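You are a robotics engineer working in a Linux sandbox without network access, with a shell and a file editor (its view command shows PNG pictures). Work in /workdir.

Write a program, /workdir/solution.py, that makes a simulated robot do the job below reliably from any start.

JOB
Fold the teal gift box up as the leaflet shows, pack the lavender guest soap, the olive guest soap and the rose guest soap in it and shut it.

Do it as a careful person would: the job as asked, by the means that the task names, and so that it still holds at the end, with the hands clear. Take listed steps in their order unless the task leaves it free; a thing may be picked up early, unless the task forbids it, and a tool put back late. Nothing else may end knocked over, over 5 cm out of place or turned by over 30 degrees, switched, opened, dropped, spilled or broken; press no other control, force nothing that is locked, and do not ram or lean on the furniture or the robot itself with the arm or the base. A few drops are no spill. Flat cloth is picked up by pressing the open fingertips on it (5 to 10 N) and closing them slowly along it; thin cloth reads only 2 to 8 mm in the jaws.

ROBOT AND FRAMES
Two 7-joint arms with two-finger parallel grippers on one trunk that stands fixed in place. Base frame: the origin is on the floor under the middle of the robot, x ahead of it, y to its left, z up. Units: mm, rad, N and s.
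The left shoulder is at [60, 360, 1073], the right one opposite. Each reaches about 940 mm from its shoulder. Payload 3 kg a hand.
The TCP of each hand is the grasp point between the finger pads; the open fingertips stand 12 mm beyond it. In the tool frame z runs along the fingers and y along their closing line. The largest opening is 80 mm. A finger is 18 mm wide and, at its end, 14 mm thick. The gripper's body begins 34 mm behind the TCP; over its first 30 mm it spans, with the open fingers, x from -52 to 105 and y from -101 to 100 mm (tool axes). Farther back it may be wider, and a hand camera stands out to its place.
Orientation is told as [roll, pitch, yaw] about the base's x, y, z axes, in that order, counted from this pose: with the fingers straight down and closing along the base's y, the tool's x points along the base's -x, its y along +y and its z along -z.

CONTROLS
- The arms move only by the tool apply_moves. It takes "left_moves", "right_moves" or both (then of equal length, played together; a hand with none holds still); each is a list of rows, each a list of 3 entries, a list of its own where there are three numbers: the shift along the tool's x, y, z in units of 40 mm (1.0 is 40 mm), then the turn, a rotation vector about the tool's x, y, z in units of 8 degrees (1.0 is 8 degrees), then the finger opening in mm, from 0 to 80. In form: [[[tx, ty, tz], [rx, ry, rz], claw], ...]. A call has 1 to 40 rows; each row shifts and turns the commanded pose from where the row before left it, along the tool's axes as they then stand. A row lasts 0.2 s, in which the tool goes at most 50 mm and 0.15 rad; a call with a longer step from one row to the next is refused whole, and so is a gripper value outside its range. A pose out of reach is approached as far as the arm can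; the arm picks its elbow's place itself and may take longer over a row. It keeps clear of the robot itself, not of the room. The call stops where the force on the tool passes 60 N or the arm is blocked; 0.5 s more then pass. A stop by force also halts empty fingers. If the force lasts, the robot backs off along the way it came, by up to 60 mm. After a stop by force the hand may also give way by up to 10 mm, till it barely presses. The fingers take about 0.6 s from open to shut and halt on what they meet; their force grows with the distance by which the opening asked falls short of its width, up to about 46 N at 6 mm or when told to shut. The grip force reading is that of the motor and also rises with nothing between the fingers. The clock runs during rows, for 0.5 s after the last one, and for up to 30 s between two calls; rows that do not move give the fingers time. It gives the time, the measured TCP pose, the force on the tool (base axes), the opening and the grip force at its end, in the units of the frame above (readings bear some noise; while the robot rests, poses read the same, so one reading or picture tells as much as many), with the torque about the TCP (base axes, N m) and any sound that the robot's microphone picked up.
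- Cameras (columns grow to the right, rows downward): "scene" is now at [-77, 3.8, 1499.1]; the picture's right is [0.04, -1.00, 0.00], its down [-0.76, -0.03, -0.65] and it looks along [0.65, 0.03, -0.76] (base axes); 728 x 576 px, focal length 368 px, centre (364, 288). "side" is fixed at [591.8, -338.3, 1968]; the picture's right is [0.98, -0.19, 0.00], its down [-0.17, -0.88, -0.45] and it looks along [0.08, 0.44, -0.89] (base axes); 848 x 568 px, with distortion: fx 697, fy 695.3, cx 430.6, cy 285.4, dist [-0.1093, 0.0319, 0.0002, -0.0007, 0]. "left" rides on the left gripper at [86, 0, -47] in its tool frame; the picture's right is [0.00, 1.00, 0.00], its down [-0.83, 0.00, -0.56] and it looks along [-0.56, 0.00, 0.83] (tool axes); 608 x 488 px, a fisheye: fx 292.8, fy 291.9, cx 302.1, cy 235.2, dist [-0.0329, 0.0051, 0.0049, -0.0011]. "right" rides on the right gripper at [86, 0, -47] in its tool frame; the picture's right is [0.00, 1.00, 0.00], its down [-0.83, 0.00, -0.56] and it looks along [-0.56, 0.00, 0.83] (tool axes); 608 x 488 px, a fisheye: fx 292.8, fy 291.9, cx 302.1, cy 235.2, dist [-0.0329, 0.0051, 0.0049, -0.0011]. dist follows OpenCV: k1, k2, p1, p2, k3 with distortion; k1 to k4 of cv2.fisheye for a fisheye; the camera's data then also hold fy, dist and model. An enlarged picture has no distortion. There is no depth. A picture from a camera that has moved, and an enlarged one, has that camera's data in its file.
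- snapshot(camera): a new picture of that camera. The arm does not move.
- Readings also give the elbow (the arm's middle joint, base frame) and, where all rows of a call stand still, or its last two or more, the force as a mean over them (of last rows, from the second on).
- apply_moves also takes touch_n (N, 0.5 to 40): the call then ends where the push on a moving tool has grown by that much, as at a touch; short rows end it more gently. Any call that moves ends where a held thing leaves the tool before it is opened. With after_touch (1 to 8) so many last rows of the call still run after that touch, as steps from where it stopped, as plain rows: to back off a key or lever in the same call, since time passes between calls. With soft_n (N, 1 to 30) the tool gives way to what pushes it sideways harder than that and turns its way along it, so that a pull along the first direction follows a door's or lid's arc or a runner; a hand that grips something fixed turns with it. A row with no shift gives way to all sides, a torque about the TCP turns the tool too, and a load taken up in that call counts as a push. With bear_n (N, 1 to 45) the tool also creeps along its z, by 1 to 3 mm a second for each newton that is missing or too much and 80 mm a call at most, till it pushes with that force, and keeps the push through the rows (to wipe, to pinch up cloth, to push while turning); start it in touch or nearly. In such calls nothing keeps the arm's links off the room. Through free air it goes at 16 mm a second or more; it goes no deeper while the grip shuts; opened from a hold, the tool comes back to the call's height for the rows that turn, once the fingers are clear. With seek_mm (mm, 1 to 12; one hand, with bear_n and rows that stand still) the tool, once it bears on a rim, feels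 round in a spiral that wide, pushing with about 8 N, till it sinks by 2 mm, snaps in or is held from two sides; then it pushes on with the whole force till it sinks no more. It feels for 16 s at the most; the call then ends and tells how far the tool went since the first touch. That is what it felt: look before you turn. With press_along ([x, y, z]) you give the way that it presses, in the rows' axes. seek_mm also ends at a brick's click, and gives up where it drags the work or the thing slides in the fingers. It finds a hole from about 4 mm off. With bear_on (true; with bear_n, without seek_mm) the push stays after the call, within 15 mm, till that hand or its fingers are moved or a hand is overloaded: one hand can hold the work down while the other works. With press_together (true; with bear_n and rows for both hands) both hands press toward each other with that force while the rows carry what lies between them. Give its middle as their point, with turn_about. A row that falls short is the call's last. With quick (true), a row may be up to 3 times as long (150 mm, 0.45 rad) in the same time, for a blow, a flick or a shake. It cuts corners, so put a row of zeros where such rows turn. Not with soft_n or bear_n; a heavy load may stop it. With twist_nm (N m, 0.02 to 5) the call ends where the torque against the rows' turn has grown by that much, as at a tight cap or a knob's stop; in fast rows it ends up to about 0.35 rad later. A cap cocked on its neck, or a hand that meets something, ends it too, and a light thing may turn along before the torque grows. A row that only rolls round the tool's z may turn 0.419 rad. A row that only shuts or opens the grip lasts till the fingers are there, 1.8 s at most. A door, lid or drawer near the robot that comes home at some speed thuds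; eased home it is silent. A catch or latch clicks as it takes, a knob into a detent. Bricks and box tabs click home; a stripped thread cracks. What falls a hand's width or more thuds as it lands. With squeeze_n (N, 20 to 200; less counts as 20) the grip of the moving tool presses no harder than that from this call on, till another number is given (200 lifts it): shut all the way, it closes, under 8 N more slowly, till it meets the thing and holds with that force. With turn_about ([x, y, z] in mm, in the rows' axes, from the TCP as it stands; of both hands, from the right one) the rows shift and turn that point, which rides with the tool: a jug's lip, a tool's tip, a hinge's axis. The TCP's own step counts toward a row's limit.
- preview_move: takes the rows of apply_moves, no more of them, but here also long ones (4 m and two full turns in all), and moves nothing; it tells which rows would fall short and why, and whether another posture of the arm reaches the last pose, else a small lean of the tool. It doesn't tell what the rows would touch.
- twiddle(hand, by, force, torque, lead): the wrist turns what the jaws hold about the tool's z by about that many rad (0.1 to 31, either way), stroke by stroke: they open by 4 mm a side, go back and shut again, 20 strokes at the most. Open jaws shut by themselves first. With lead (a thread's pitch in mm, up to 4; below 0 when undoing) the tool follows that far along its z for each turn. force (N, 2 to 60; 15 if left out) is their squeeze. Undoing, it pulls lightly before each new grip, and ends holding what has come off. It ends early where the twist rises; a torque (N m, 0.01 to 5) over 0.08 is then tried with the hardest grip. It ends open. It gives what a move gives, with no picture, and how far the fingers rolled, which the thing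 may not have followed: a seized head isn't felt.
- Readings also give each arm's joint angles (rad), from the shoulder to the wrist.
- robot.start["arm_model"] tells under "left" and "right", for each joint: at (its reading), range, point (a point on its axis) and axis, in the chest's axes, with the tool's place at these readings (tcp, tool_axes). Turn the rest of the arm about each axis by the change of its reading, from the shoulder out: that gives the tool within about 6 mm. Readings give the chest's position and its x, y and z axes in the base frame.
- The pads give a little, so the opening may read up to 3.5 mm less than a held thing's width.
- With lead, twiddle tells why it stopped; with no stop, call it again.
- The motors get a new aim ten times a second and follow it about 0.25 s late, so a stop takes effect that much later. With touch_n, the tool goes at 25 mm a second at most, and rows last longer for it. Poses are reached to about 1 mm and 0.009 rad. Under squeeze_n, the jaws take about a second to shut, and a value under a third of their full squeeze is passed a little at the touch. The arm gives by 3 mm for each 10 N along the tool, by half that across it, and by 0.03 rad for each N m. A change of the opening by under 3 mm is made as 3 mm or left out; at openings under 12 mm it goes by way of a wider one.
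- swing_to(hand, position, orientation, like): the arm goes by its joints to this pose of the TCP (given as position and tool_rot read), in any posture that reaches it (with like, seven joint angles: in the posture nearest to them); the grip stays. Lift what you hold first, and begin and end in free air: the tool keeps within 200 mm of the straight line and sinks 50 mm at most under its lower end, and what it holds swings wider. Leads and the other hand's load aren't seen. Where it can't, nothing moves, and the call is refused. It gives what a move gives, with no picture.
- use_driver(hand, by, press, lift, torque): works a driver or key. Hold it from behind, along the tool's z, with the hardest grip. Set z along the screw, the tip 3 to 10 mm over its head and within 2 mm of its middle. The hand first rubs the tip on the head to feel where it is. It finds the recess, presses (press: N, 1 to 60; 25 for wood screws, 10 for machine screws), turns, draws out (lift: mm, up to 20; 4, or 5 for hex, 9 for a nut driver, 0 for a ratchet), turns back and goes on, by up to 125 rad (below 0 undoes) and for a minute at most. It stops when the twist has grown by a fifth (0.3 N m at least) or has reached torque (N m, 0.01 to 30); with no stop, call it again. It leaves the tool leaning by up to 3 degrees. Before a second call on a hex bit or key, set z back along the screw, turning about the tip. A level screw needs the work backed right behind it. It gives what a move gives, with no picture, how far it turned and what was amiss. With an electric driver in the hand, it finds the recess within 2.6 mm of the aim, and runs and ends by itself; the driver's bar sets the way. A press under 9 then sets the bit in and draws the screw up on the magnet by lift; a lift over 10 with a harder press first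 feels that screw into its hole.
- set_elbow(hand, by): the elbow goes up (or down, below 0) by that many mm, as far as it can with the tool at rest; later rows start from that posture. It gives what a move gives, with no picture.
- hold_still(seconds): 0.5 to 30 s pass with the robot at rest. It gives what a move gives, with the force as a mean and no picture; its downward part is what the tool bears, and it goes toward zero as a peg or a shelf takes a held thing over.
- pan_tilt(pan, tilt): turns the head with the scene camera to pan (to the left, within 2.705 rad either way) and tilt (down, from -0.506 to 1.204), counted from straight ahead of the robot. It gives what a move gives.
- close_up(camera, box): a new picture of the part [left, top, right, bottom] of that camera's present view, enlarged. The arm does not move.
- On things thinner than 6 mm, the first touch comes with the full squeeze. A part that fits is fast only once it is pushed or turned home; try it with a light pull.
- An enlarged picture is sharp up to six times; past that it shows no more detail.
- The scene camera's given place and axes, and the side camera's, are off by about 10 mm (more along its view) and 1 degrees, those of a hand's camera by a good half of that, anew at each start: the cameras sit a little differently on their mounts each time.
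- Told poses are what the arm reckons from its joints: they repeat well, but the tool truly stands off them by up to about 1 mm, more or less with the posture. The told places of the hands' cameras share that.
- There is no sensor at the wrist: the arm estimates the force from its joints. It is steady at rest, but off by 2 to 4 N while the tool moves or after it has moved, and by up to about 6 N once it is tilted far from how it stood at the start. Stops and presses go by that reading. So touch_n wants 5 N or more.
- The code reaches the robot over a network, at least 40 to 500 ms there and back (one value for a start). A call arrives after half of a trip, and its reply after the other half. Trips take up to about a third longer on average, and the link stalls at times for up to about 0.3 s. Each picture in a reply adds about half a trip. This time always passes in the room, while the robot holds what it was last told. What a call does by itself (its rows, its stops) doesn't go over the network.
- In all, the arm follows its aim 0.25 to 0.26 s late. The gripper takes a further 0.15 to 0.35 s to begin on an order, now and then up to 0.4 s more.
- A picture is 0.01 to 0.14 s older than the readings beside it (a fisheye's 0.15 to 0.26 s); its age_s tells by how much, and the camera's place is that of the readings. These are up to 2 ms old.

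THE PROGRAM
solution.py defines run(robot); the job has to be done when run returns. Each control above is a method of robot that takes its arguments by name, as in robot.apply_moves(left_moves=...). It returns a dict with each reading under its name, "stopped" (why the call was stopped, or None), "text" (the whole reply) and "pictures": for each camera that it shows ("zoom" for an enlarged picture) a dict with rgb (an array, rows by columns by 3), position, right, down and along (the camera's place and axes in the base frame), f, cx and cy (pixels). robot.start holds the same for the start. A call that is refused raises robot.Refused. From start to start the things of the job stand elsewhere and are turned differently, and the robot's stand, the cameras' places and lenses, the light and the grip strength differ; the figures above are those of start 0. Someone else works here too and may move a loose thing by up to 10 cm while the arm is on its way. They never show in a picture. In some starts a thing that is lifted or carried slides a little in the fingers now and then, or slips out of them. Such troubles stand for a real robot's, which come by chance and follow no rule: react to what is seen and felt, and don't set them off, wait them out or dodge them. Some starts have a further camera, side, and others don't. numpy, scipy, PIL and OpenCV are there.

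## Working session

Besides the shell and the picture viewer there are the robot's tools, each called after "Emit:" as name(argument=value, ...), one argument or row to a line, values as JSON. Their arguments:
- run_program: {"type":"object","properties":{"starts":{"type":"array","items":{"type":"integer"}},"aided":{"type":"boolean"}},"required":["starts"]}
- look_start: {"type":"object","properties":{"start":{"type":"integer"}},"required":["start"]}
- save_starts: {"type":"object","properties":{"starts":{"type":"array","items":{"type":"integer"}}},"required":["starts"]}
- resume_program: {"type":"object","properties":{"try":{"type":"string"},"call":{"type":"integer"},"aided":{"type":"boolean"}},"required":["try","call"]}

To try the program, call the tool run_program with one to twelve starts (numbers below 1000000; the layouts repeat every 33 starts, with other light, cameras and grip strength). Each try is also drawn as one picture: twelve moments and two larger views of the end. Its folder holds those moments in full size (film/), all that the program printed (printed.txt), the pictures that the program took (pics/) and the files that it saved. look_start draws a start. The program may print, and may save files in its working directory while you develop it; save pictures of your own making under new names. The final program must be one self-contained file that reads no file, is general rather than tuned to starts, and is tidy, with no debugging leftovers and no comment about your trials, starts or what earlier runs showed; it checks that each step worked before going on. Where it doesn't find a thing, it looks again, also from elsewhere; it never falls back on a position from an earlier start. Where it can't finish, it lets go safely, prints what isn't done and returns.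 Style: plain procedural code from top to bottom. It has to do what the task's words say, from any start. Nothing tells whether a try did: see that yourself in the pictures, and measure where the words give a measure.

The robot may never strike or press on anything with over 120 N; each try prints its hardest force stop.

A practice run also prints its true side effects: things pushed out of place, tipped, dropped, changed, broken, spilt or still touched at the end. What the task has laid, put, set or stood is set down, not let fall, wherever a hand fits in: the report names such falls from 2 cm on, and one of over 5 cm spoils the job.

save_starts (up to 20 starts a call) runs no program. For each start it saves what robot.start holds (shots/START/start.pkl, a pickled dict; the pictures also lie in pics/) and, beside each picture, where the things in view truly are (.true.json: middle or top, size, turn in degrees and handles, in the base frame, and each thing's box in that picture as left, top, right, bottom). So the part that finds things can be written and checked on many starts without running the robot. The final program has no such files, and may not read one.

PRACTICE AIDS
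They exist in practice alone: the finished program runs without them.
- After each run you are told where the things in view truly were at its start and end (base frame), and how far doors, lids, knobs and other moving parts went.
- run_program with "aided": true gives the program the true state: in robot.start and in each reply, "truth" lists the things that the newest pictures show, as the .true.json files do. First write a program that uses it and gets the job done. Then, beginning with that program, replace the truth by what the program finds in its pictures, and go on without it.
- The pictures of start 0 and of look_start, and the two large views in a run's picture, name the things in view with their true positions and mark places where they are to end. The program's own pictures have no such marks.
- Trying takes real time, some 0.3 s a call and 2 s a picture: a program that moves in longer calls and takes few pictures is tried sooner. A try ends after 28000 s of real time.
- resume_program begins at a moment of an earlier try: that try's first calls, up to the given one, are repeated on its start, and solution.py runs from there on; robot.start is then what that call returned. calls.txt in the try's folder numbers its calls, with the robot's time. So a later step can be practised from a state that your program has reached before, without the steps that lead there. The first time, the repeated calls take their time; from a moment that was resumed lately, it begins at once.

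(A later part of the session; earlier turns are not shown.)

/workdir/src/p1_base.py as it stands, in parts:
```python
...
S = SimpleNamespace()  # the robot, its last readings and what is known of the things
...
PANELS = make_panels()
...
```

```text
truly, parts that move: teal gift box front wall turns from 90 (shut) to 0 (open) degrees: -0 at the start, -0 to -0 on the way, 0 at the end; teal gift box wall top turns from 90 (shut) to 0 (open) degrees: -0 at the start, -0 to -0 on the way, -0 at the end; teal gift box left side turns from 90 (shut) to 0 (open) degrees: 0 at the start, 0 to 0 on the way, 0 at the end; teal gift box back wall turns from 90 (shut) to 0 (open) degrees: -0 at the start, -0 to -0 on the way, -0 at the end; teal gift box left front ear turns from 90 (shut) to 0 (open) degrees: -0 at the start, -0 to -0 on the way, 0 at the end; teal gift box inner wall turns from 90 (shut) to 0 (open) degrees: -0 at the start, -0 to -0 on the way, -0 at the end; teal gift box left back ear turns from 90 (shut) to 0 (open) degrees: 0 at the start, 0 to 0 on the way, 0 at the end; teal gift box right side turns from 90 (shut) to 0 (open) degrees: 0 at the start, 0 to 0 on the way, 0 at the end
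[[0.162, -0.719, -0.696, 2.848, -0.543, 0.96, -0.068], [0.033, -0.735, 0.244, 2.96, 0.204, 0.913, 0.089]]
0.9970414201183432 747.409054354394
752.1003179982035 [-1.5, -0.1, 2.5] 752.0003179982035 [-1.9, -0.2, 0.4]

start 37: the program ran to its end; ended at 46 s after 24 calls; force stops 0; side effects: none; picture: runs/031_start37/film.png
truly, at the start (base frame, mm): teal gift box middle [683.0, 279.0, 736.0], turned -175.0 degrees; lavender guest soap middle [886.0, -60.0, 755.0], turned 107.0 degrees; teal gift box inside top [683.0, 277.0, 738.0], turned -175.0 degrees; olive guest soap middle [816.0, -77.0, 755.0], turned 104.0 degrees; rose guest soap middle [746.0, -95.0, 755.0], turned 101.0 degrees; hand towel middle [776.0, -370.0, 1168.0], its own corners [[658.0, -398.0, 1040.0], [893.0, -356.0, 1041.0], [886.0, -334.0, 1050.0], [659.0, -386.0, 1051.0]], 6% lying open; teal gift box right side middle [563.0, 268.0, 736.0], turned to 0.0 degrees (shut 90.0, open 0.0); teal gift box right back ear middle [571.0, 183.0, 736.0], turned to 0.0 degrees (shut 90.0, open 0.0); teal gift box right front ear middle [555.0, 355.0, 736.0], turned to -0.0 degrees (shut 90.0, open 0.0); teal gift box right lid wing middle [589.0, 100.0, 736.0], turned to 0.0 degrees (shut 90.0, open 0.0); teal gift box back wall middle [691.0, 193.0, 736.0], turned to -0.0 degrees (shut 90.0, open 0.0); teal gift box front wall middle [675.0, 364.0, 736.0], turned to -0.0 degrees (shut 90.0, open 0.0); teal gift box wall top middle [673.0, 391.0, 736.0], turned to -0.0 degrees (shut 90.0, open 0.0); teal gift box inner wall middle [670.0, 418.0, 736.0], turned to -0.0 degrees (shut 90.0, open 0.0); soap drying board middle [816.0, -77.0, 740.0], turned 104.0 degrees; teal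 gift box lid middle [698.0, 113.0, 736.0], turned to -0.0 degrees (shut 90.0, open 0.0)
truly, at the end (base frame, mm): teal gift box middle [683.0, 279.0, 736.0], turned -175.0 degrees; lavender guest soap middle [886.0, -60.0, 755.0], turned 107.0 degrees; teal gift box inside top [683.0, 277.0, 738.0], turned -175.0 degrees; olive guest soap middle [816.0, -77.0, 755.0], turned 104.0 degrees; rose guest soap middle [746.0, -95.0, 755.0], turned 101.0 degrees; soap drying board middle [816.0, -77.0, 740.0], turned 104.0 degrees; teal gift box lid flap middle [705.0, 37.0, 736.0], turned to -0.0 degrees (shut 90.0, open 0.0); teal gift box lid middle [698.0, 113.0, 736.0], turned to 0.0 degrees (shut 90.0, open 0.0); teal gift box left lid wing middle [808.0, 121.0, 736.0], turned to 0.0 degrees (shut 90.0, open 0.0); teal gift box right lid wing middle [589.0, 100.0, 736.0], turned to 0.0 degrees (shut 90.0, open 0.0); teal gift box back wall middle [691.0, 193.0, 736.0], turned to -0.0 degrees (shut 90.0, open 0.0); teal gift box left back ear middle [811.0, 205.0, 736.0], turned to 0.0 degrees (shut 90.0, open 0.0); teal gift box right front ear middle [555.0, 355.0, 736.0], turned to -0.0 degrees (shut 90.0, open 0.0); teal gift box right back ear middle [571.0, 183.0, 736.0], turned to 0.0 degrees (shut 90.0, open 0.0); teal gift box right side middle [563.0, 268.0, 736.0], turned to 0.0 degrees (shut 90.0, open 0.0); teal gift box inner wall middle [670.0, 418.0, 736.0], turned to -0.0 degrees (shut 90.0, open 0.0)
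truly, parts that move: teal gift box right side turns from 90 (shut) to 0 (open) degrees: 0 at the start, 0 to 0 on the way, 0 at the end; teal gift box right back ear turns from 90 (shut) to 0 (open) degrees: 0 at the start, 0 to 0 on the way, 0 at the end; teal gift box right front ear turns from 90 (shut) to 0 (open) degrees: -0 at the start, -0 to -0 on the way, -0 at the end; teal gift box right lid wing turns from 90 (shut) to 0 (open) degrees: 0 at the start, 0 to 0 on the way, 0 at the end; teal gift box back wall turns from 90 (shut) to 0 (open) degrees: -0 at the start, -0 to -0 on the way, -0 at the end; teal gift box front wall turns from 90 (shut) to 0 (open) degrees: -0 at the start, -0 to -0 on the way, 0 at the end; teal gift box wall top turns from 90 (shut) to 0 (open) degrees: -0 at the start, -0 to -0 on the way, -0 at the end; teal gift box inner wall turns from 90 (shut) to 0 (open) degrees: -0 at the start, -0 to -0 on the way, -0 at the end
[[-0.195, -0.613, -0.304, 2.859, -0.225, 0.888, -0.304], [0.195, -0.735, 0.051, 2.955, 0.044, 0.922, 0.208]]
1.0 711.2974018288379
738.100107999676 [0.9, 0.1, -0.6] 738.000107999676 [1.2, -0.2, 0.2]

start 7: the program ran to its end; ended at 48 s after 24 calls; force stops 0; side effects: none; picture: runs/031_start7/film.png
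truly, at the start (base frame, mm): teal gift box middle [696.0, 344.0, 750.0], turned 43.0 degrees; lavender guest soap middle [761.0, -45.0, 769.0], turned 19.0 degrees; teal gift box inside top [695.0, 345.0, 751.0], turned 43.0 degrees; olive guest soap middle [741.0, 25.0, 769.0], turned 16.0 degrees; rose guest soap middle [721.0, 94.0, 769.0], turned 13.0 degrees; teal gift box left lid wing middle [501.0, 392.0, 750.0], turned to 0.0 degrees (shut 90.0, open 0.0); teal gift box lid middle [582.0, 465.0, 750.0], turned to -0.0 degrees (shut 90.0, open 0.0); teal gift box lid flap middle [530.0, 520.0, 750.0], turned to 0.0 degrees (shut 90.0, open 0.0); teal gift box back wall middle [637.0, 407.0, 750.0], turned to -0.0 degrees (shut 90.0, open 0.0); teal gift box left back ear middle [550.0, 323.0, 750.0], turned to 0.0 degrees (shut 90.0, open 0.0); teal gift box right lid wing middle [660.0, 542.0, 750.0], turned to 0.0 degrees (shut 90.0, open 0.0); teal gift box left side middle [609.0, 261.0, 750.0], turned to 0.0 degrees (shut 90.0, open 0.0); teal gift box right back ear middle [725.0, 489.0, 750.0], turned to 0.0 degrees (shut 90.0, open 0.0); teal gift box right side middle [784.0, 427.0, 750.0], turned to 0.0 degrees (shut 90.0, open 0.0); hand towel middle [710.0, -305.0, 1181.0], its own corners [[589.0, -321.0, 1053.0], [828.0, -304.0, 1055.0], [823.0, -281.0, 1063.0], [592.0, -309.0, 1064.0]], 6% lying open; teal gift box front wall middle [755.0, 282.0, 750.0], turned to -0.0 degrees (shut 90.0, open 0.0)
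truly, at the end (base frame, mm): teal gift box middle [698.0, 344.0, 750.0], turned 43.0 degrees; lavender guest soap middle [761.0, -45.0, 769.0], turned 19.0 degrees; teal gift box inside top [696.0, 345.0, 751.0], turned 43.0 degrees; olive guest soap middle [741.0, 25.0, 769.0], turned 16.0 degrees; rose guest soap middle [721.0, 94.0, 769.0], turned 13.0 degrees; soap drying board middle [741.0, 25.0, 753.0], turned 16.0 degrees; teal gift box left front ear middle [670.0, 198.0, 750.0], turned to 0.0 degrees (shut 90.0, open 0.0); teal gift box inner wall middle [794.0, 242.0, 750.0], turned to -0.0 degrees (shut 90.0, open 0.0); teal gift box wall top middle [775.0, 262.0, 750.0], turned to -0.0 degrees (shut 90.0, open 0.0); teal gift box front wall middle [757.0, 282.0, 750.0], turned to 0.0 degrees (shut 90.0, open 0.0); teal gift box left side middle [610.0, 261.0, 750.0], turned to 0.0 degrees (shut 90.0, open 0.0); teal gift box left back ear middle [552.0, 323.0, 750.0], turned to 0.0 degrees (shut 90.0, open 0.0); teal gift box right front ear middle [845.0, 363.0, 750.0], turned to 0.0 degrees (shut 90.0, open 0.0); teal gift box back wall middle [639.0, 406.0, 750.0], turned to -0.0 degrees (shut 90.0, open 0.0); teal gift box right side middle [785.0, 427.0, 750.0], turned to 0.0 degrees (shut 90.0, open 0.0); hand towel middle [710.0, -305.0, 1181.0], its own corners [[589.0, -321.0, 1053.0], [828.0, -304.0, 1055.0], [823.0, -281.0, 1063.0], [592.0, -309.0, 1064.0]], 6% lying open
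truly, parts that move: teal gift box left lid wing turns from 90 (shut) to 0 (open) degrees: 0 at the start, 0 to 0 on the way, 0 at the end; teal gift box lid turns from 90 (shut) to 0 (open) degrees: -0 at the start, -0 to -0 on the way, 0 at the end; teal gift box lid flap turns from 90 (shut) to 0 (open) degrees: 0 at the start, 0 to 0 on the way, -0 at the end; teal gift box back wall turns from 90 (shut) to 0 (open) degrees: -0 at the start, -0 to -0 on the way, -0 at the end; teal gift box left back ear turns from 90 (shut) to 0 (open) degrees: 0 at the start, 0 to 0 on the way, 0 at the end; teal gift box right lid wing turns from 90 (shut) to 0 (open) degrees: 0 at the start, 0 to 0 on the way, 0 at the end; teal gift box left side turns from 90 (shut) to 0 (open) degrees: 0 at the start, 0 to 0 on the way, 0 at the end; teal gift box right back ear turns from 90 (shut) to 0 (open) degrees: 0 at the start, 0 to 0 on the way, 0 at the end
[[-0.297, -0.66, -0.187, 2.815, -0.138, 0.981, -0.368], [-0.154, -0.846, 0.405, 2.887, 0.344, 1.087, -0.042]]
0.9774193548387097 746.0469582155931
751.7001199996721 [1.3, -0.4, 1.7] 751.900119999672 [0.6, -0.1, 2.1]

start 9: the program ran to its end; ended at 45 s after 24 calls; force stops 0; side effects: none; picture: runs/031_start9/film.png
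truly, at the start (base frame, mm): teal gift box middle [604.0, 285.0, 736.0], turned 6.0 degrees; lavender guest soap middle [695.0, 26.0, 755.0], turned 136.0 degrees; teal gift box inside top [604.0, 287.0, 738.0], turned 6.0 degrees; olive guest soap middle [643.0, -23.0, 755.0], turned 133.0 degrees; rose guest soap middle [590.0, -72.0, 755.0], turned 130.0 degrees; teal gift box left side middle [484.0, 273.0, 736.0], turned to 0.0 degrees (shut 90.0, open 0.0); teal gift box left back ear middle [476.0, 358.0, 736.0], turned to 0.0 degrees (shut 90.0, open 0.0); teal gift box left front ear middle [493.0, 186.0, 736.0], turned to -0.0 degrees (shut 90.0, open 0.0); teal gift box back wall middle [596.0, 370.0, 736.0], turned to -0.0 degrees (shut 90.0, open 0.0); soap drying board middle [643.0, -23.0, 740.0], turned 133.0 degrees; teal gift box left lid wing middle [478.0, 442.0, 736.0], turned to 0.0 degrees (shut 90.0, open 0.0); teal gift box front wall middle [613.0, 200.0, 736.0], turned to -0.0 degrees (shut 90.0, open 0.0); teal gift box wall top middle [615.0, 172.0, 736.0], turned to -0.0 degrees (shut 90.0, open 0.0); teal gift box lid middle [588.0, 450.0, 736.0], turned to -0.0 degrees (shut 90.0, open 0.0); teal gift box inner wall middle [618.0, 146.0, 736.0], turned to -0.0 degrees (shut 90.0, open 0.0); teal gift box right side middle [724.0, 297.0, 736.0], turned to 0.0 degrees (shut 90.0, open 0.0)
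truly, at the end (base frame, mm): teal gift box middle [604.0, 285.0, 736.0], turned 6.0 degrees; lavender guest soap middle [695.0, 26.0, 755.0], turned 136.0 degrees; teal gift box inside top [604.0, 287.0, 738.0], turned 6.0 degrees; olive guest soap middle [643.0, -23.0, 755.0], turned 133.0 degrees; rose guest soap middle [590.0, -72.0, 755.0], turned 130.0 degrees; soap drying board middle [643.0, -23.0, 740.0], turned 133.0 degrees; teal gift box inner wall middle [618.0, 146.0, 736.0], turned to -0.0 degrees (shut 90.0, open 0.0); teal gift box wall top middle [615.0, 172.0, 736.0], turned to -0.0 degrees (shut 90.0, open 0.0); teal gift box left lid wing middle [478.0, 442.0, 736.0], turned to 0.0 degrees (shut 90.0, open 0.0); teal gift box front wall middle [613.0, 200.0, 736.0], turned to 0.0 degrees (shut 90.0, open 0.0); teal gift box left front ear middle [493.0, 186.0, 736.0], turned to 0.0 degrees (shut 90.0, open 0.0); teal gift box left back ear middle [476.0, 358.0, 736.0], turned to 0.0 degrees (shut 90.0, open 0.0); teal gift box right front ear middle [733.0, 210.0, 736.0], turned to 0.0 degrees (shut 90.0, open 0.0); teal gift box lid flap middle [580.0, 526.0, 736.0], turned to 0.0 degrees (shut 90.0, open 0.0); teal gift box lid middle [588.0, 450.0, 736.0], turned to 0.0 degrees (shut 90.0, open 0.0); teal gift box left side middle [484.0, 273.0, 736.0], turned to 0.0 degrees (shut 90.0, open 0.0)
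truly, parts that move: teal gift box left side turns from 90 (shut) to 0 (open) degrees: 0 at the start, 0 to 0 on the way, 0 at the end; teal gift box left back ear turns from 90 (shut) to 0 (open) degrees: 0 at the start, 0 to 0 on the way, 0 at the end; teal gift box left front ear turns from 90 (shut) to 0 (open) degrees: -0 at the start, -0 to -0 on the way, 0 at the end; teal gift box back wall turns from 90 (shut) to 0 (open) degrees: -0 at the start, -0 to -0 on the way, -0 at the end; teal gift box left lid wing turns from 90 (shut) to 0 (open) degrees: 0 at the start, 0 to 0 on the way, 0 at the end; teal gift box front wall turns from 90 (shut) to 0 (open) degrees: -0 at the start, -0 to -0 on the way, 0 at the end; teal gift box wall top turns from 90 (shut) to 0 (open) degrees: -0 at the start, -0 to -0 on the way, -0 at the end; teal gift box lid turns from 90 (shut) to 0 (open) degrees: -0 at the start, -0 to -0 on the way, 0 at the end
[[-0.223, -0.583, -0.283, 2.88, -0.209, 0.836, -0.321], [0.335, -0.71, -0.112, 2.976, -0.096, 0.873, 0.312]]
0.9776357827476039 726.3304299371292
737.900023999992 [-1.3, -0.3, 1.5] 737.900023999992 [-1.3, -0.2, 1.9]

start 47: the program ran to its end; ended at 48 s after 24 calls; force stops 0; side effects: none; picture: runs/031_start47/film.png
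truly, at the start (base frame, mm): teal gift box middle [600.0, -25.0, 742.0], turned -34.0 degrees; lavender guest soap middle [562.0, -360.0, 761.0], turned -68.0 degrees; teal gift box inside top [601.0, -23.0, 744.0], turned -34.0 degrees; olive guest soap middle [630.0, -336.0, 761.0], turned -71.0 degrees; rose guest soap middle [698.0, -313.0, 761.0], turned -74.0 degrees; teal gift box back wall middle [648.0, 47.0, 742.0], turned to -0.0 degrees (shut 90.0, open 0.0); teal gift box left side middle [500.0, 42.0, 742.0], turned to 0.0 degrees (shut 90.0, open 0.0); teal gift box left back ear middle [547.0, 113.0, 742.0], turned to 0.0 degrees (shut 90.0, open 0.0); teal gift box front wall middle [553.0, -96.0, 742.0], turned to -0.0 degrees (shut 90.0, open 0.0); teal gift box left front ear middle [452.0, -31.0, 742.0], turned to -0.0 degrees (shut 90.0, open 0.0); teal gift box lid middle [692.0, 114.0, 742.0], turned to -0.0 degrees (shut 90.0, open 0.0); teal gift box wall top middle [538.0, -119.0, 742.0], turned to -0.0 degrees (shut 90.0, open 0.0); teal gift box right side middle [701.0, -91.0, 742.0], turned to 0.0 degrees (shut 90.0, open 0.0); teal gift box left lid wing middle [603.0, 177.0, 742.0], turned to 0.0 degrees (shut 90.0, open 0.0); teal gift box right back ear middle [748.0, -20.0, 742.0], turned to 0.0 degrees (shut 90.0, open 0.0); teal gift box inner wall middle [523.0, -141.0, 742.0], turned to -0.0 degrees (shut 90.0, open 0.0)
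truly, at the end (base frame, mm): teal gift box middle [601.0, -25.0, 742.0], turned -34.0 degrees; lavender guest soap middle [562.0, -360.0, 761.0], turned -68.0 degrees; teal gift box inside top [602.0, -24.0, 744.0], turned -34.0 degrees; olive guest soap middle [630.0, -336.0, 761.0], turned -71.0 degrees; rose guest soap middle [698.0, -313.0, 761.0], turned -74.0 degrees; soap drying board middle [630.0, -336.0, 746.0], turned -71.0 degrees; teal gift box right front ear middle [653.0, -165.0, 742.0], turned to 0.0 degrees (shut 90.0, open 0.0); teal gift box inner wall middle [524.0, -142.0, 742.0], turned to -0.0 degrees (shut 90.0, open 0.0); teal gift box wall top middle [539.0, -120.0, 742.0], turned to -0.0 degrees (shut 90.0, open 0.0); teal gift box front wall middle [554.0, -97.0, 742.0], turned to 0.0 degrees (shut 90.0, open 0.0); teal gift box right side middle [702.0, -92.0, 742.0], turned to 0.0 degrees (shut 90.0, open 0.0); teal gift box left front ear middle [453.0, -31.0, 742.0], turned to 0.0 degrees (shut 90.0, open 0.0); teal gift box right back ear middle [749.0, -21.0, 742.0], turned to 0.0 degrees (shut 90.0, open 0.0); teal gift box back wall middle [649.0, 46.0, 742.0], turned to -0.0 degrees (shut 90.0, open 0.0); teal gift box left side middle [501.0, 41.0, 742.0], turned to 0.0 degrees (shut 90.0, open 0.0); gift box leaflet middle [1034.0, -232.0, 873.0], turned -113.0 degrees
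truly, parts that move: teal gift box back wall turns from 90 (shut) to 0 (open) degrees: -0 at the start, -0 to -0 on the way, -0 at the end; teal gift box left side turns from 90 (shut) to 0 (open) degrees: 0 at the start, 0 to 0 on the way, 0 at the end; teal gift box left back ear turns from 90 (shut) to 0 (open) degrees: 0 at the start, 0 to 0 on the way, 0 at the end; teal gift box front wall turns from 90 (shut) to 0 (open) degrees: -0 at the start, -0 to -0 on the way, 0 at the end; teal gift box left front ear turns from 90 (shut) to 0 (open) degrees: -0 at the start, -0 to -0 on the way, 0 at the end; teal gift box lid turns from 90 (shut) to 0 (open) degrees: -0 at the start, -0 to -0 on the way, 0 at the end; teal gift box wall top turns from 90 (shut) to 0 (open) degrees: -0 at the start, -0 to -0 on the way, -0 at the end; teal gift box right side turns from 90 (shut) to 0 (open) degrees: 0 at the start, 0 to 0 on the way, 0 at the end
[[0.026, -0.696, -0.525, 2.82, -0.4, 0.991, -0.164], [0.115, -0.771, 0.141, 2.932, 0.117, 0.979, 0.15]]
0.9879518072289156 706.4317613436511
744.400215999352 [-1.4, 1.3, 1.0] 744.500215999352 [0.5, 0.3, -0.9]

start 44: the program ran to its end; ended at 45 s after 24 calls; force stops 0; side effects: none; picture: runs/031_start44/film.png
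truly, at the start (base frame, mm): teal gift box middle [645.0, 329.0, 739.0], turned 47.0 degrees; lavender guest soap middle [659.0, -68.0, 758.0], turned -55.0 degrees; teal gift box inside top [643.0, 330.0, 741.0], turned 47.0 degrees; olive guest soap middle [720.0, -30.0, 758.0], turned -58.0 degrees; rose guest soap middle [781.0, 9.0, 758.0], turned -61.0 degrees; teal gift box left lid wing middle [446.0, 363.0, 739.0], turned to 0.0 degrees (shut 90.0, open 0.0); teal gift box left back ear middle [500.0, 298.0, 739.0], turned to 0.0 degrees (shut 90.0, open 0.0); teal gift box lid middle [522.0, 441.0, 739.0], turned to -0.0 degrees (shut 90.0, open 0.0); teal gift box left side middle [563.0, 240.0, 739.0], turned to 0.0 degrees (shut 90.0, open 0.0); teal gift box back wall middle [582.0, 387.0, 739.0], turned to -0.0 degrees (shut 90.0, open 0.0); teal gift box lid flap middle [467.0, 493.0, 739.0], turned to 0.0 degrees (shut 90.0, open 0.0); hand towel middle [687.0, -355.0, 1171.0], its own corners [[568.0, -373.0, 1043.0], [805.0, -351.0, 1044.0], [800.0, -328.0, 1053.0], [569.0, -362.0, 1054.0]], 6% lying open; soap drying board middle [720.0, -30.0, 743.0], turned -58.0 degrees; teal gift box left front ear middle [627.0, 181.0, 739.0], turned to -0.0 degrees (shut 90.0, open 0.0); teal gift box right lid wing middle [595.0, 524.0, 739.0], turned to 0.0 degrees (shut 90.0, open 0.0); teal gift box right back ear middle [664.0, 475.0, 739.0], turned to 0.0 degrees (shut 90.0, open 0.0)
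truly, at the end (base frame, mm): teal gift box middle [645.0, 329.0, 739.0], turned 47.0 degrees; lavender guest soap middle [659.0, -68.0, 758.0], turned -55.0 degrees; teal gift box inside top [643.0, 330.0, 741.0], turned 47.0 degrees; olive guest soap middle [720.0, -30.0, 758.0], turned -58.0 degrees; rose guest soap middle [781.0, 9.0, 758.0], turned -61.0 degrees; soap drying board middle [720.0, -30.0, 743.0], turned -58.0 degrees; teal gift box lid flap middle [467.0, 493.0, 739.0], turned to -0.0 degrees (shut 90.0, open 0.0); teal gift box left front ear middle [627.0, 181.0, 739.0], turned to 0.0 degrees (shut 90.0, open 0.0); teal gift box left lid wing middle [446.0, 363.0, 739.0], turned to 0.0 degrees (shut 90.0, open 0.0); teal gift box lid middle [522.0, 441.0, 739.0], turned to -0.0 degrees (shut 90.0, open 0.0); teal gift box inner wall middle [747.0, 234.0, 739.0], turned to -0.0 degrees (shut 90.0, open 0.0); teal gift box wall top middle [728.0, 252.0, 739.0], turned to -0.0 degrees (shut 90.0, open 0.0); teal gift box right lid wing middle [595.0, 524.0, 739.0], turned to 0.0 degrees (shut 90.0, open 0.0); teal gift box front wall middle [708.0, 270.0, 739.0], turned to 0.0 degrees (shut 90.0, open 0.0); teal gift box left back ear middle [500.0, 298.0, 739.0], turned to 0.0 degrees (shut 90.0, open 0.0); teal gift box left side middle [563.0, 240.0, 739.0], turned to 0.0 degrees (shut 90.0, open 0.0)
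truly, parts that move: teal gift box left lid wing turns from 90 (shut) to 0 (open) degrees: 0 at the start, 0 to 0 on the way, 0 at the end; teal gift box left back ear turns from 90 (shut) to 0 (open) degrees: 0 at the start, 0 to 0 on the way, 0 at the end; teal gift box lid turns from 90 (shut) to 0 (open) degrees: -0 at the start, -0 to -0 on the way, -0 at the end; teal gift box left side turns from 90 (shut) to 0 (open) degrees: 0 at the start, 0 to 0 on the way, 0 at the end; teal gift box back wall turns from 90 (shut) to 0 (open) degrees: -0 at the start, -0 to -0 on the way, -0 at the end; teal gift box lid flap turns from 90 (shut) to 0 (open) degrees: 0 at the start, 0 to 0 on the way, -0 at the end; teal gift box left front ear turns from 90 (shut) to 0 (open) degrees: -0 at the start, -0 to -0 on the way, 0 at the end; teal gift box right lid wing turns from 90 (shut) to 0 (open) degrees: 0 at the start, 0 to 0 on the way, 0 at the end
[[-0.26, -0.527, -0.25, 2.902, -0.182, 0.763, -0.347], [0.262, -0.651, -0.028, 2.997, -0.024, 0.798, 0.255]]
0.9561128526645768 743.4702178210329
741.1 [0.5, 0.0, -0.3] 741.1 [0.0, 0.1, 1.1]

start 18: the program ran to its end; ended at 44 s after 24 calls; force stops 0; side effects: none; picture: runs/031_start18/film.png
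truly, at the start (base frame, mm): teal gift box middle [519.0, 292.0, 750.0], turned -7.0 degrees; lavender guest soap middle [468.0, -38.0, 769.0], turned -84.0 degrees; teal gift box inside top [520.0, 294.0, 751.0], turned -7.0 degrees; olive guest soap middle [540.0, -35.0, 769.0], turned -87.0 degrees; rose guest soap middle [612.0, -31.0, 769.0], turned -90.0 degrees; soap drying board middle [540.0, -35.0, 753.0], turned -87.0 degrees; teal gift box back wall middle [530.0, 378.0, 750.0], turned to -0.0 degrees (shut 90.0, open 0.0); teal gift box lid middle [540.0, 458.0, 750.0], turned to -0.0 degrees (shut 90.0, open 0.0); teal gift box right back ear middle [649.0, 362.0, 750.0], turned to 0.0 degrees (shut 90.0, open 0.0); teal gift box right lid wing middle [649.0, 447.0, 750.0], turned to 0.0 degrees (shut 90.0, open 0.0); teal gift box lid flap middle [549.0, 533.0, 750.0], turned to 0.0 degrees (shut 90.0, open 0.0); teal gift box right side middle [639.0, 278.0, 750.0], turned to 0.0 degrees (shut 90.0, open 0.0); teal gift box left lid wing middle [431.0, 474.0, 750.0], turned to 0.0 degrees (shut 90.0, open 0.0); teal gift box left back ear middle [410.0, 392.0, 750.0], turned to 0.0 degrees (shut 90.0, open 0.0); teal gift box left side middle [400.0, 307.0, 750.0], turned to 0.0 degrees (shut 90.0, open 0.0); teal gift box front wall middle [509.0, 207.0, 750.0], turned to -0.0 degrees (shut 90.0, open 0.0)
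truly, at the end (base frame, mm): teal gift box middle [520.0, 292.0, 750.0], turned -7.0 degrees; lavender guest soap middle [468.0, -38.0, 769.0], turned -84.0 degrees; teal gift box inside top [521.0, 294.0, 751.0], turned -7.0 degrees; olive guest soap middle [540.0, -35.0, 769.0], turned -87.0 degrees; rose guest soap middle [612.0, -31.0, 769.0], turned -90.0 degrees; soap drying board middle [540.0, -35.0, 753.0], turned -87.0 degrees; teal gift box left lid wing middle [432.0, 473.0, 750.0], turned to 0.0 degrees (shut 90.0, open 0.0); teal gift box inner wall middle [503.0, 153.0, 750.0], turned to -0.0 degrees (shut 90.0, open 0.0); teal gift box left back ear middle [411.0, 391.0, 750.0], turned to 0.0 degrees (shut 90.0, open 0.0); teal gift box wall top middle [507.0, 180.0, 750.0], turned to -0.0 degrees (shut 90.0, open 0.0); teal gift box front wall middle [510.0, 207.0, 750.0], turned to 0.0 degrees (shut 90.0, open 0.0); teal gift box right front ear middle [629.0, 191.0, 750.0], turned to 0.0 degrees (shut 90.0, open 0.0); teal gift box lid middle [540.0, 457.0, 750.0], turned to 0.0 degrees (shut 90.0, open 0.0); teal gift box lid flap middle [550.0, 533.0, 750.0], turned to 0.0 degrees (shut 90.0, open 0.0); teal gift box left side middle [401.0, 307.0, 750.0], turned to 0.0 degrees (shut 90.0, open 0.0); teal gift box back wall middle [531.0, 377.0, 750.0], turned to -0.0 degrees (shut 90.0, open 0.0)
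truly, parts that move: teal gift box back wall turns from 90 (shut) to 0 (open) degrees: -0 at the start, -0 to -0 on the way, -0 at the end; teal gift box lid turns from 90 (shut) to 0 (open) degrees: -0 at the start, -0 to -0 on the way, 0 at the end; teal gift box right back ear turns from 90 (shut) to 0 (open) degrees: 0 at the start, 0 to 0 on the way, 0 at the end; teal gift box right lid wing turns from 90 (shut) to 0 (open) degrees: 0 at the start, 0 to 0 on the way, 0 at the end; teal gift box lid flap turns from 90 (shut) to 0 (open) degrees: 0 at the start, 0 to 0 on the way, 0 at the end; teal gift box right side turns from 90 (shut) to 0 (open) degrees: 0 at the start, 0 to 0 on the way, 0 at the end; teal gift box left lid wing turns from 90 (shut) to 0 (open) degrees: 0 at the start, 0 to 0 on the way, 0 at the end; teal gift box left back ear turns from 90 (shut) to 0 (open) degrees: 0 at the start, 0 to 0 on the way, 0 at the end
[[-0.279, -0.559, -0.225, 2.889, -0.164, 0.808, -0.356], [0.307, -0.691, -0.08, 2.985, -0.068, 0.846, 0.29]]
0.9876923076923076 742.965779916453
751.6001739993795 [-0.2, 1.1, 0.3] 751.5001739993795 [-0.1, -0.4, 0.5]

start 6: the program ran to its end; ended at 54 s after 24 calls; force stops 0; side effects: none; picture: runs/031_start6/film.png
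truly, at the start (base frame, mm): teal gift box middle [673.0, 318.0, 746.0], turned -162.0 degrees; lavender guest soap middle [673.0, -58.0, 765.0], turned -85.0 degrees; teal gift box inside top [673.0, 316.0, 747.0], turned -162.0 degrees; olive guest soap middle [745.0, -55.0, 765.0], turned -88.0 degrees; rose guest soap middle [817.0, -52.0, 765.0], turned -91.0 degrees; teal gift box right front ear middle [531.0, 364.0, 746.0], turned to -0.0 degrees (shut 90.0, open 0.0); teal gift box right side middle [558.0, 281.0, 746.0], turned to 0.0 degrees (shut 90.0, open 0.0); teal gift box front wall middle [646.0, 399.0, 746.0], turned to -0.0 degrees (shut 90.0, open 0.0); teal gift box wall top middle [638.0, 426.0, 746.0], turned to -0.0 degrees (shut 90.0, open 0.0); teal gift box inner wall middle [630.0, 451.0, 746.0], turned to -0.0 degrees (shut 90.0, open 0.0); soap drying board middle [745.0, -55.0, 749.0], turned -88.0 degrees; hand towel middle [774.0, -334.0, 1177.0], its own corners [[656.0, -360.0, 1049.0], [891.0, -322.0, 1051.0], [885.0, -300.0, 1059.0], [657.0, -348.0, 1060.0]], 6% lying open; teal gift box right back ear middle [585.0, 200.0, 746.0], turned to 0.0 degrees (shut 90.0, open 0.0); teal gift box right lid wing middle [621.0, 123.0, 746.0], turned to 0.0 degrees (shut 90.0, open 0.0); teal gift box back wall middle [699.0, 236.0, 746.0], turned to -0.0 degrees (shut 90.0, open 0.0); teal gift box left front ear middle [761.0, 438.0, 746.0], turned to -0.0 degrees (shut 90.0, open 0.0)
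truly, at the end (base frame, mm): teal gift box middle [673.0, 318.0, 746.0], turned -162.0 degrees; lavender guest soap middle [673.0, -58.0, 765.0], turned -85.0 degrees; teal gift box inside top [673.0, 316.0, 747.0], turned -162.0 degrees; olive guest soap middle [745.0, -55.0, 765.0], turned -88.0 degrees; rose guest soap middle [817.0, -52.0, 765.0], turned -91.0 degrees; soap drying board middle [745.0, -55.0, 749.0], turned -88.0 degrees; teal gift box lid flap middle [748.0, 87.0, 746.0], turned to 0.0 degrees (shut 90.0, open 0.0); teal gift box right lid wing middle [621.0, 123.0, 746.0], turned to 0.0 degrees (shut 90.0, open 0.0); teal gift box lid middle [724.0, 160.0, 746.0], turned to -0.0 degrees (shut 90.0, open 0.0); teal gift box left lid wing middle [829.0, 191.0, 746.0], turned to 0.0 degrees (shut 90.0, open 0.0); teal gift box right front ear middle [531.0, 364.0, 746.0], turned to 0.0 degrees (shut 90.0, open 0.0); teal gift box right back ear middle [585.0, 200.0, 746.0], turned to 0.0 degrees (shut 90.0, open 0.0); teal gift box back wall middle [699.0, 236.0, 746.0], turned to 0.0 degrees (shut 90.0, open 0.0); teal gift box inner wall middle [630.0, 451.0, 746.0], turned to -0.0 degrees (shut 90.0, open 0.0); teal gift box wall top middle [638.0, 425.0, 746.0], turned to -0.0 degrees (shut 90.0, open 0.0); teal gift box left back ear middle [814.0, 274.0, 746.0], turned to 0.0 degrees (shut 90.0, open 0.0)
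truly, parts that move: teal gift box right front ear turns from 90 (shut) to 0 (open) degrees: -0 at the start, -0 to -0 on the way, 0 at the end; teal gift box right side turns from 90 (shut) to 0 (open) degrees: 0 at the start, 0 to 0 on the way, 0 at the end; teal gift box front wall turns from 90 (shut) to 0 (open) degrees: -0 at the start, -0 to -0 on the way, 0 at the end; teal gift box wall top turns from 90 (shut) to 0 (open) degrees: -0 at the start, -0 to -0 on the way, -0 at the end; teal gift box inner wall turns from 90 (shut) to 0 (open) degrees: -0 at the start, -0 to -0 on the way, -0 at the end; teal gift box right back ear turns from 90 (shut) to 0 (open) degrees: 0 at the start, 0 to 0 on the way, 0 at the end; teal gift box right lid wing turns from 90 (shut) to 0 (open) degrees: 0 at the start, 0 to 0 on the way, 0 at the end; teal gift box back wall turns from 90 (shut) to 0 (open) degrees: -0 at the start, -0 to -0 on the way, 0 at the end
[[-0.23, -0.625, -0.271, 2.852, -0.202, 0.909, -0.328], [0.288, -0.75, -0.052, 2.946, -0.044, 0.946, 0.274]]
0.9964539007092199 745.9262676845034
746.9002459983594 [-1.3, 0.3, -1.5] 747.0002459983596 [0.0, 0.4, -0.4]
```

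```bash
cd /workdir; for d in runs/03[01]_*; do echo $d; cat $d/printed.txt | tail -3; done
```

```text
runs/031_start0
[[-0.211, -0.663, -0.274, 2.826, -0.204, 0.972, -0.312], [-0.182, -0.853, 0.447, 2.901, 0.379, 1.072, -0.065]]
1.0 735.2431422455393
745.8000539999595 [0.6, 2.4, -1.1] 745.9000539999595 [1.0, 1.5, -0.4]
runs/031_start18
[[-0.279, -0.559, -0.225, 2.889, -0.164, 0.808, -0.356], [0.307, -0.691, -0.08, 2.985, -0.068, 0.846, 0.29]]
0.9876923076923076 742.965779916453
751.6001739993795 [-0.2, 1.1, 0.3] 751.5001739993795 [-0.1, -0.4, 0.5]
runs/031_start2
[[-0.314, -0.552, -0.185, 2.894, -0.134, 0.796, -0.379], [0.302, -0.686, -0.077, 2.986, -0.065, 0.841, 0.286]]
1.0 727.0691591986634
738.6002999975001 [1.1, 0.4, 0.9] 738.6002999975001 [-0.3, 0.4, -0.3]
runs/031_start3
[[0.162, -0.719, -0.696, 2.848, -0.543, 0.96, -0.068], [0.033, -0.735, 0.244, 2.96, 0.204, 0.913, 0.089]]
0.9970414201183432 747.409054354394
752.1003179982035 [-1.5, -0.1, 2.5] 752.0003179982035 [-1.9, -0.2, 0.4]
runs/031_start37
[[-0.195, -0.613, -0.304, 2.859, -0.225, 0.888, -0.304], [0.195, -0.735, 0.051, 2.955, 0.044, 0.922, 0.208]]
1.0 711.2974018288379
738.100107999676 [0.9, 0.1, -0.6] 738.000107999676 [1.2, -0.2, 0.2]
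runs/031_start44
[[-0.26, -0.527, -0.25, 2.902, -0.182, 0.763, -0.347], [0.262, -0.651, -0.028, 2.997, -0.024, 0.798, 0.255]]
0.9561128526645768 743.4702178210329
741.1 [0.5, 0.0, -0.3] 741.1 [0.0, 0.1, 1.1]
runs/031_start47
[[0.026, -0.696, -0.525, 2.82, -0.4, 0.991, -0.164], [0.115, -0.771, 0.141, 2.932, 0.117, 0.979, 0.15]]
0.9879518072289156 706.4317613436511
744.400215999352 [-1.4, 1.3, 1.0] 744.500215999352 [0.5, 0.3, -0.9]
runs/031_start6
[[-0.23, -0.625, -0.271, 2.852, -0.202, 0.909, -0.328], [0.288, -0.75, -0.052, 2.946, -0.044, 0.946, 0.274]]
0.9964539007092199 745.9262676845034
746.9002459983594 [-1.3, 0.3, -1.5] 747.0002459983596 [0.0, 0.4, -0.4]
runs/031_start7
[[-0.297, -0.66, -0.187, 2.815, -0.138, 0.981, -0.368], [-0.154, -0.846, 0.405, 2.887, 0.344, 1.087, -0.042]]
0.9774193548387097 746.0469582155931
751.7001199996721 [1.3, -0.4, 1.7] 751.900119999672 [0.6, -0.1, 2.1]
runs/031_start9
[[-0.223, -0.583, -0.283, 2.88, -0.209, 0.836, -0.321], [0.335, -0.71, -0.112, 2.976, -0.096, 0.873, 0.312]]
0.9776357827476039 726.3304299371292
737.900023999992 [-1.3, -0.3, 1.5] 737.900023999992 [-1.3, -0.2, 1.9]
```

```bash
cd /workdir/dev; cat > ld.py <<'E'
import sys,pickle,time,glob; sys.path.append('/workdir')
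exec(''.join(open(f).read() for f in sorted(glob.glob('/workdir/src/p*.py'))))
np.set_printoptions(suppress=True,precision=1,linewidth=200)
STARTS=[0,2,3,37,7,9,47,44,18,6]
def fresh():
    S.box=dict.fromkeys([*PANELS,'x','y','yaw','tipped'],0.0); S.box['z']=750; S.mount={c:np.zeros(6) for c in('scene','left','right')}
def data(s): return pickle.load(open(f'/workdir/runs/031_start{s}/data.pkl','rb'))
def mosaic(ims,cols,w,name='/workdir/pics/a.png'):
    ims=[cv2.resize(i,(w,int(i.shape[0]*w/i.shape[1])),interpolation=cv2.INTER_AREA) for i in ims]; h=max(i.shape[0] for i in ims)
    ims=[np.pad(i,((0,h-i.shape[0]),(0,0),(0,0))) for i in ims]; ims+=[ims[0]*0]*(-len(ims)%cols)
    cv2.imwrite(name,np.vstack([np.hstack(ims[i:i+cols]) for i in range(0,len(ims),cols)])[...,::-1])
E
cat > t2.py <<'E'
exec(open('ld.py').read())
ims=[]
for s in (0,7,44):
    D=data(s); k=[k for k in D if k.startswith('soap_')][0]
    ims+=[D[n]['rgb'] for n in ('scene','left0','right0','soaps',k)]
mosaic(ims,5,380)
E
python3 t2.py
```

```text
(no output)
```

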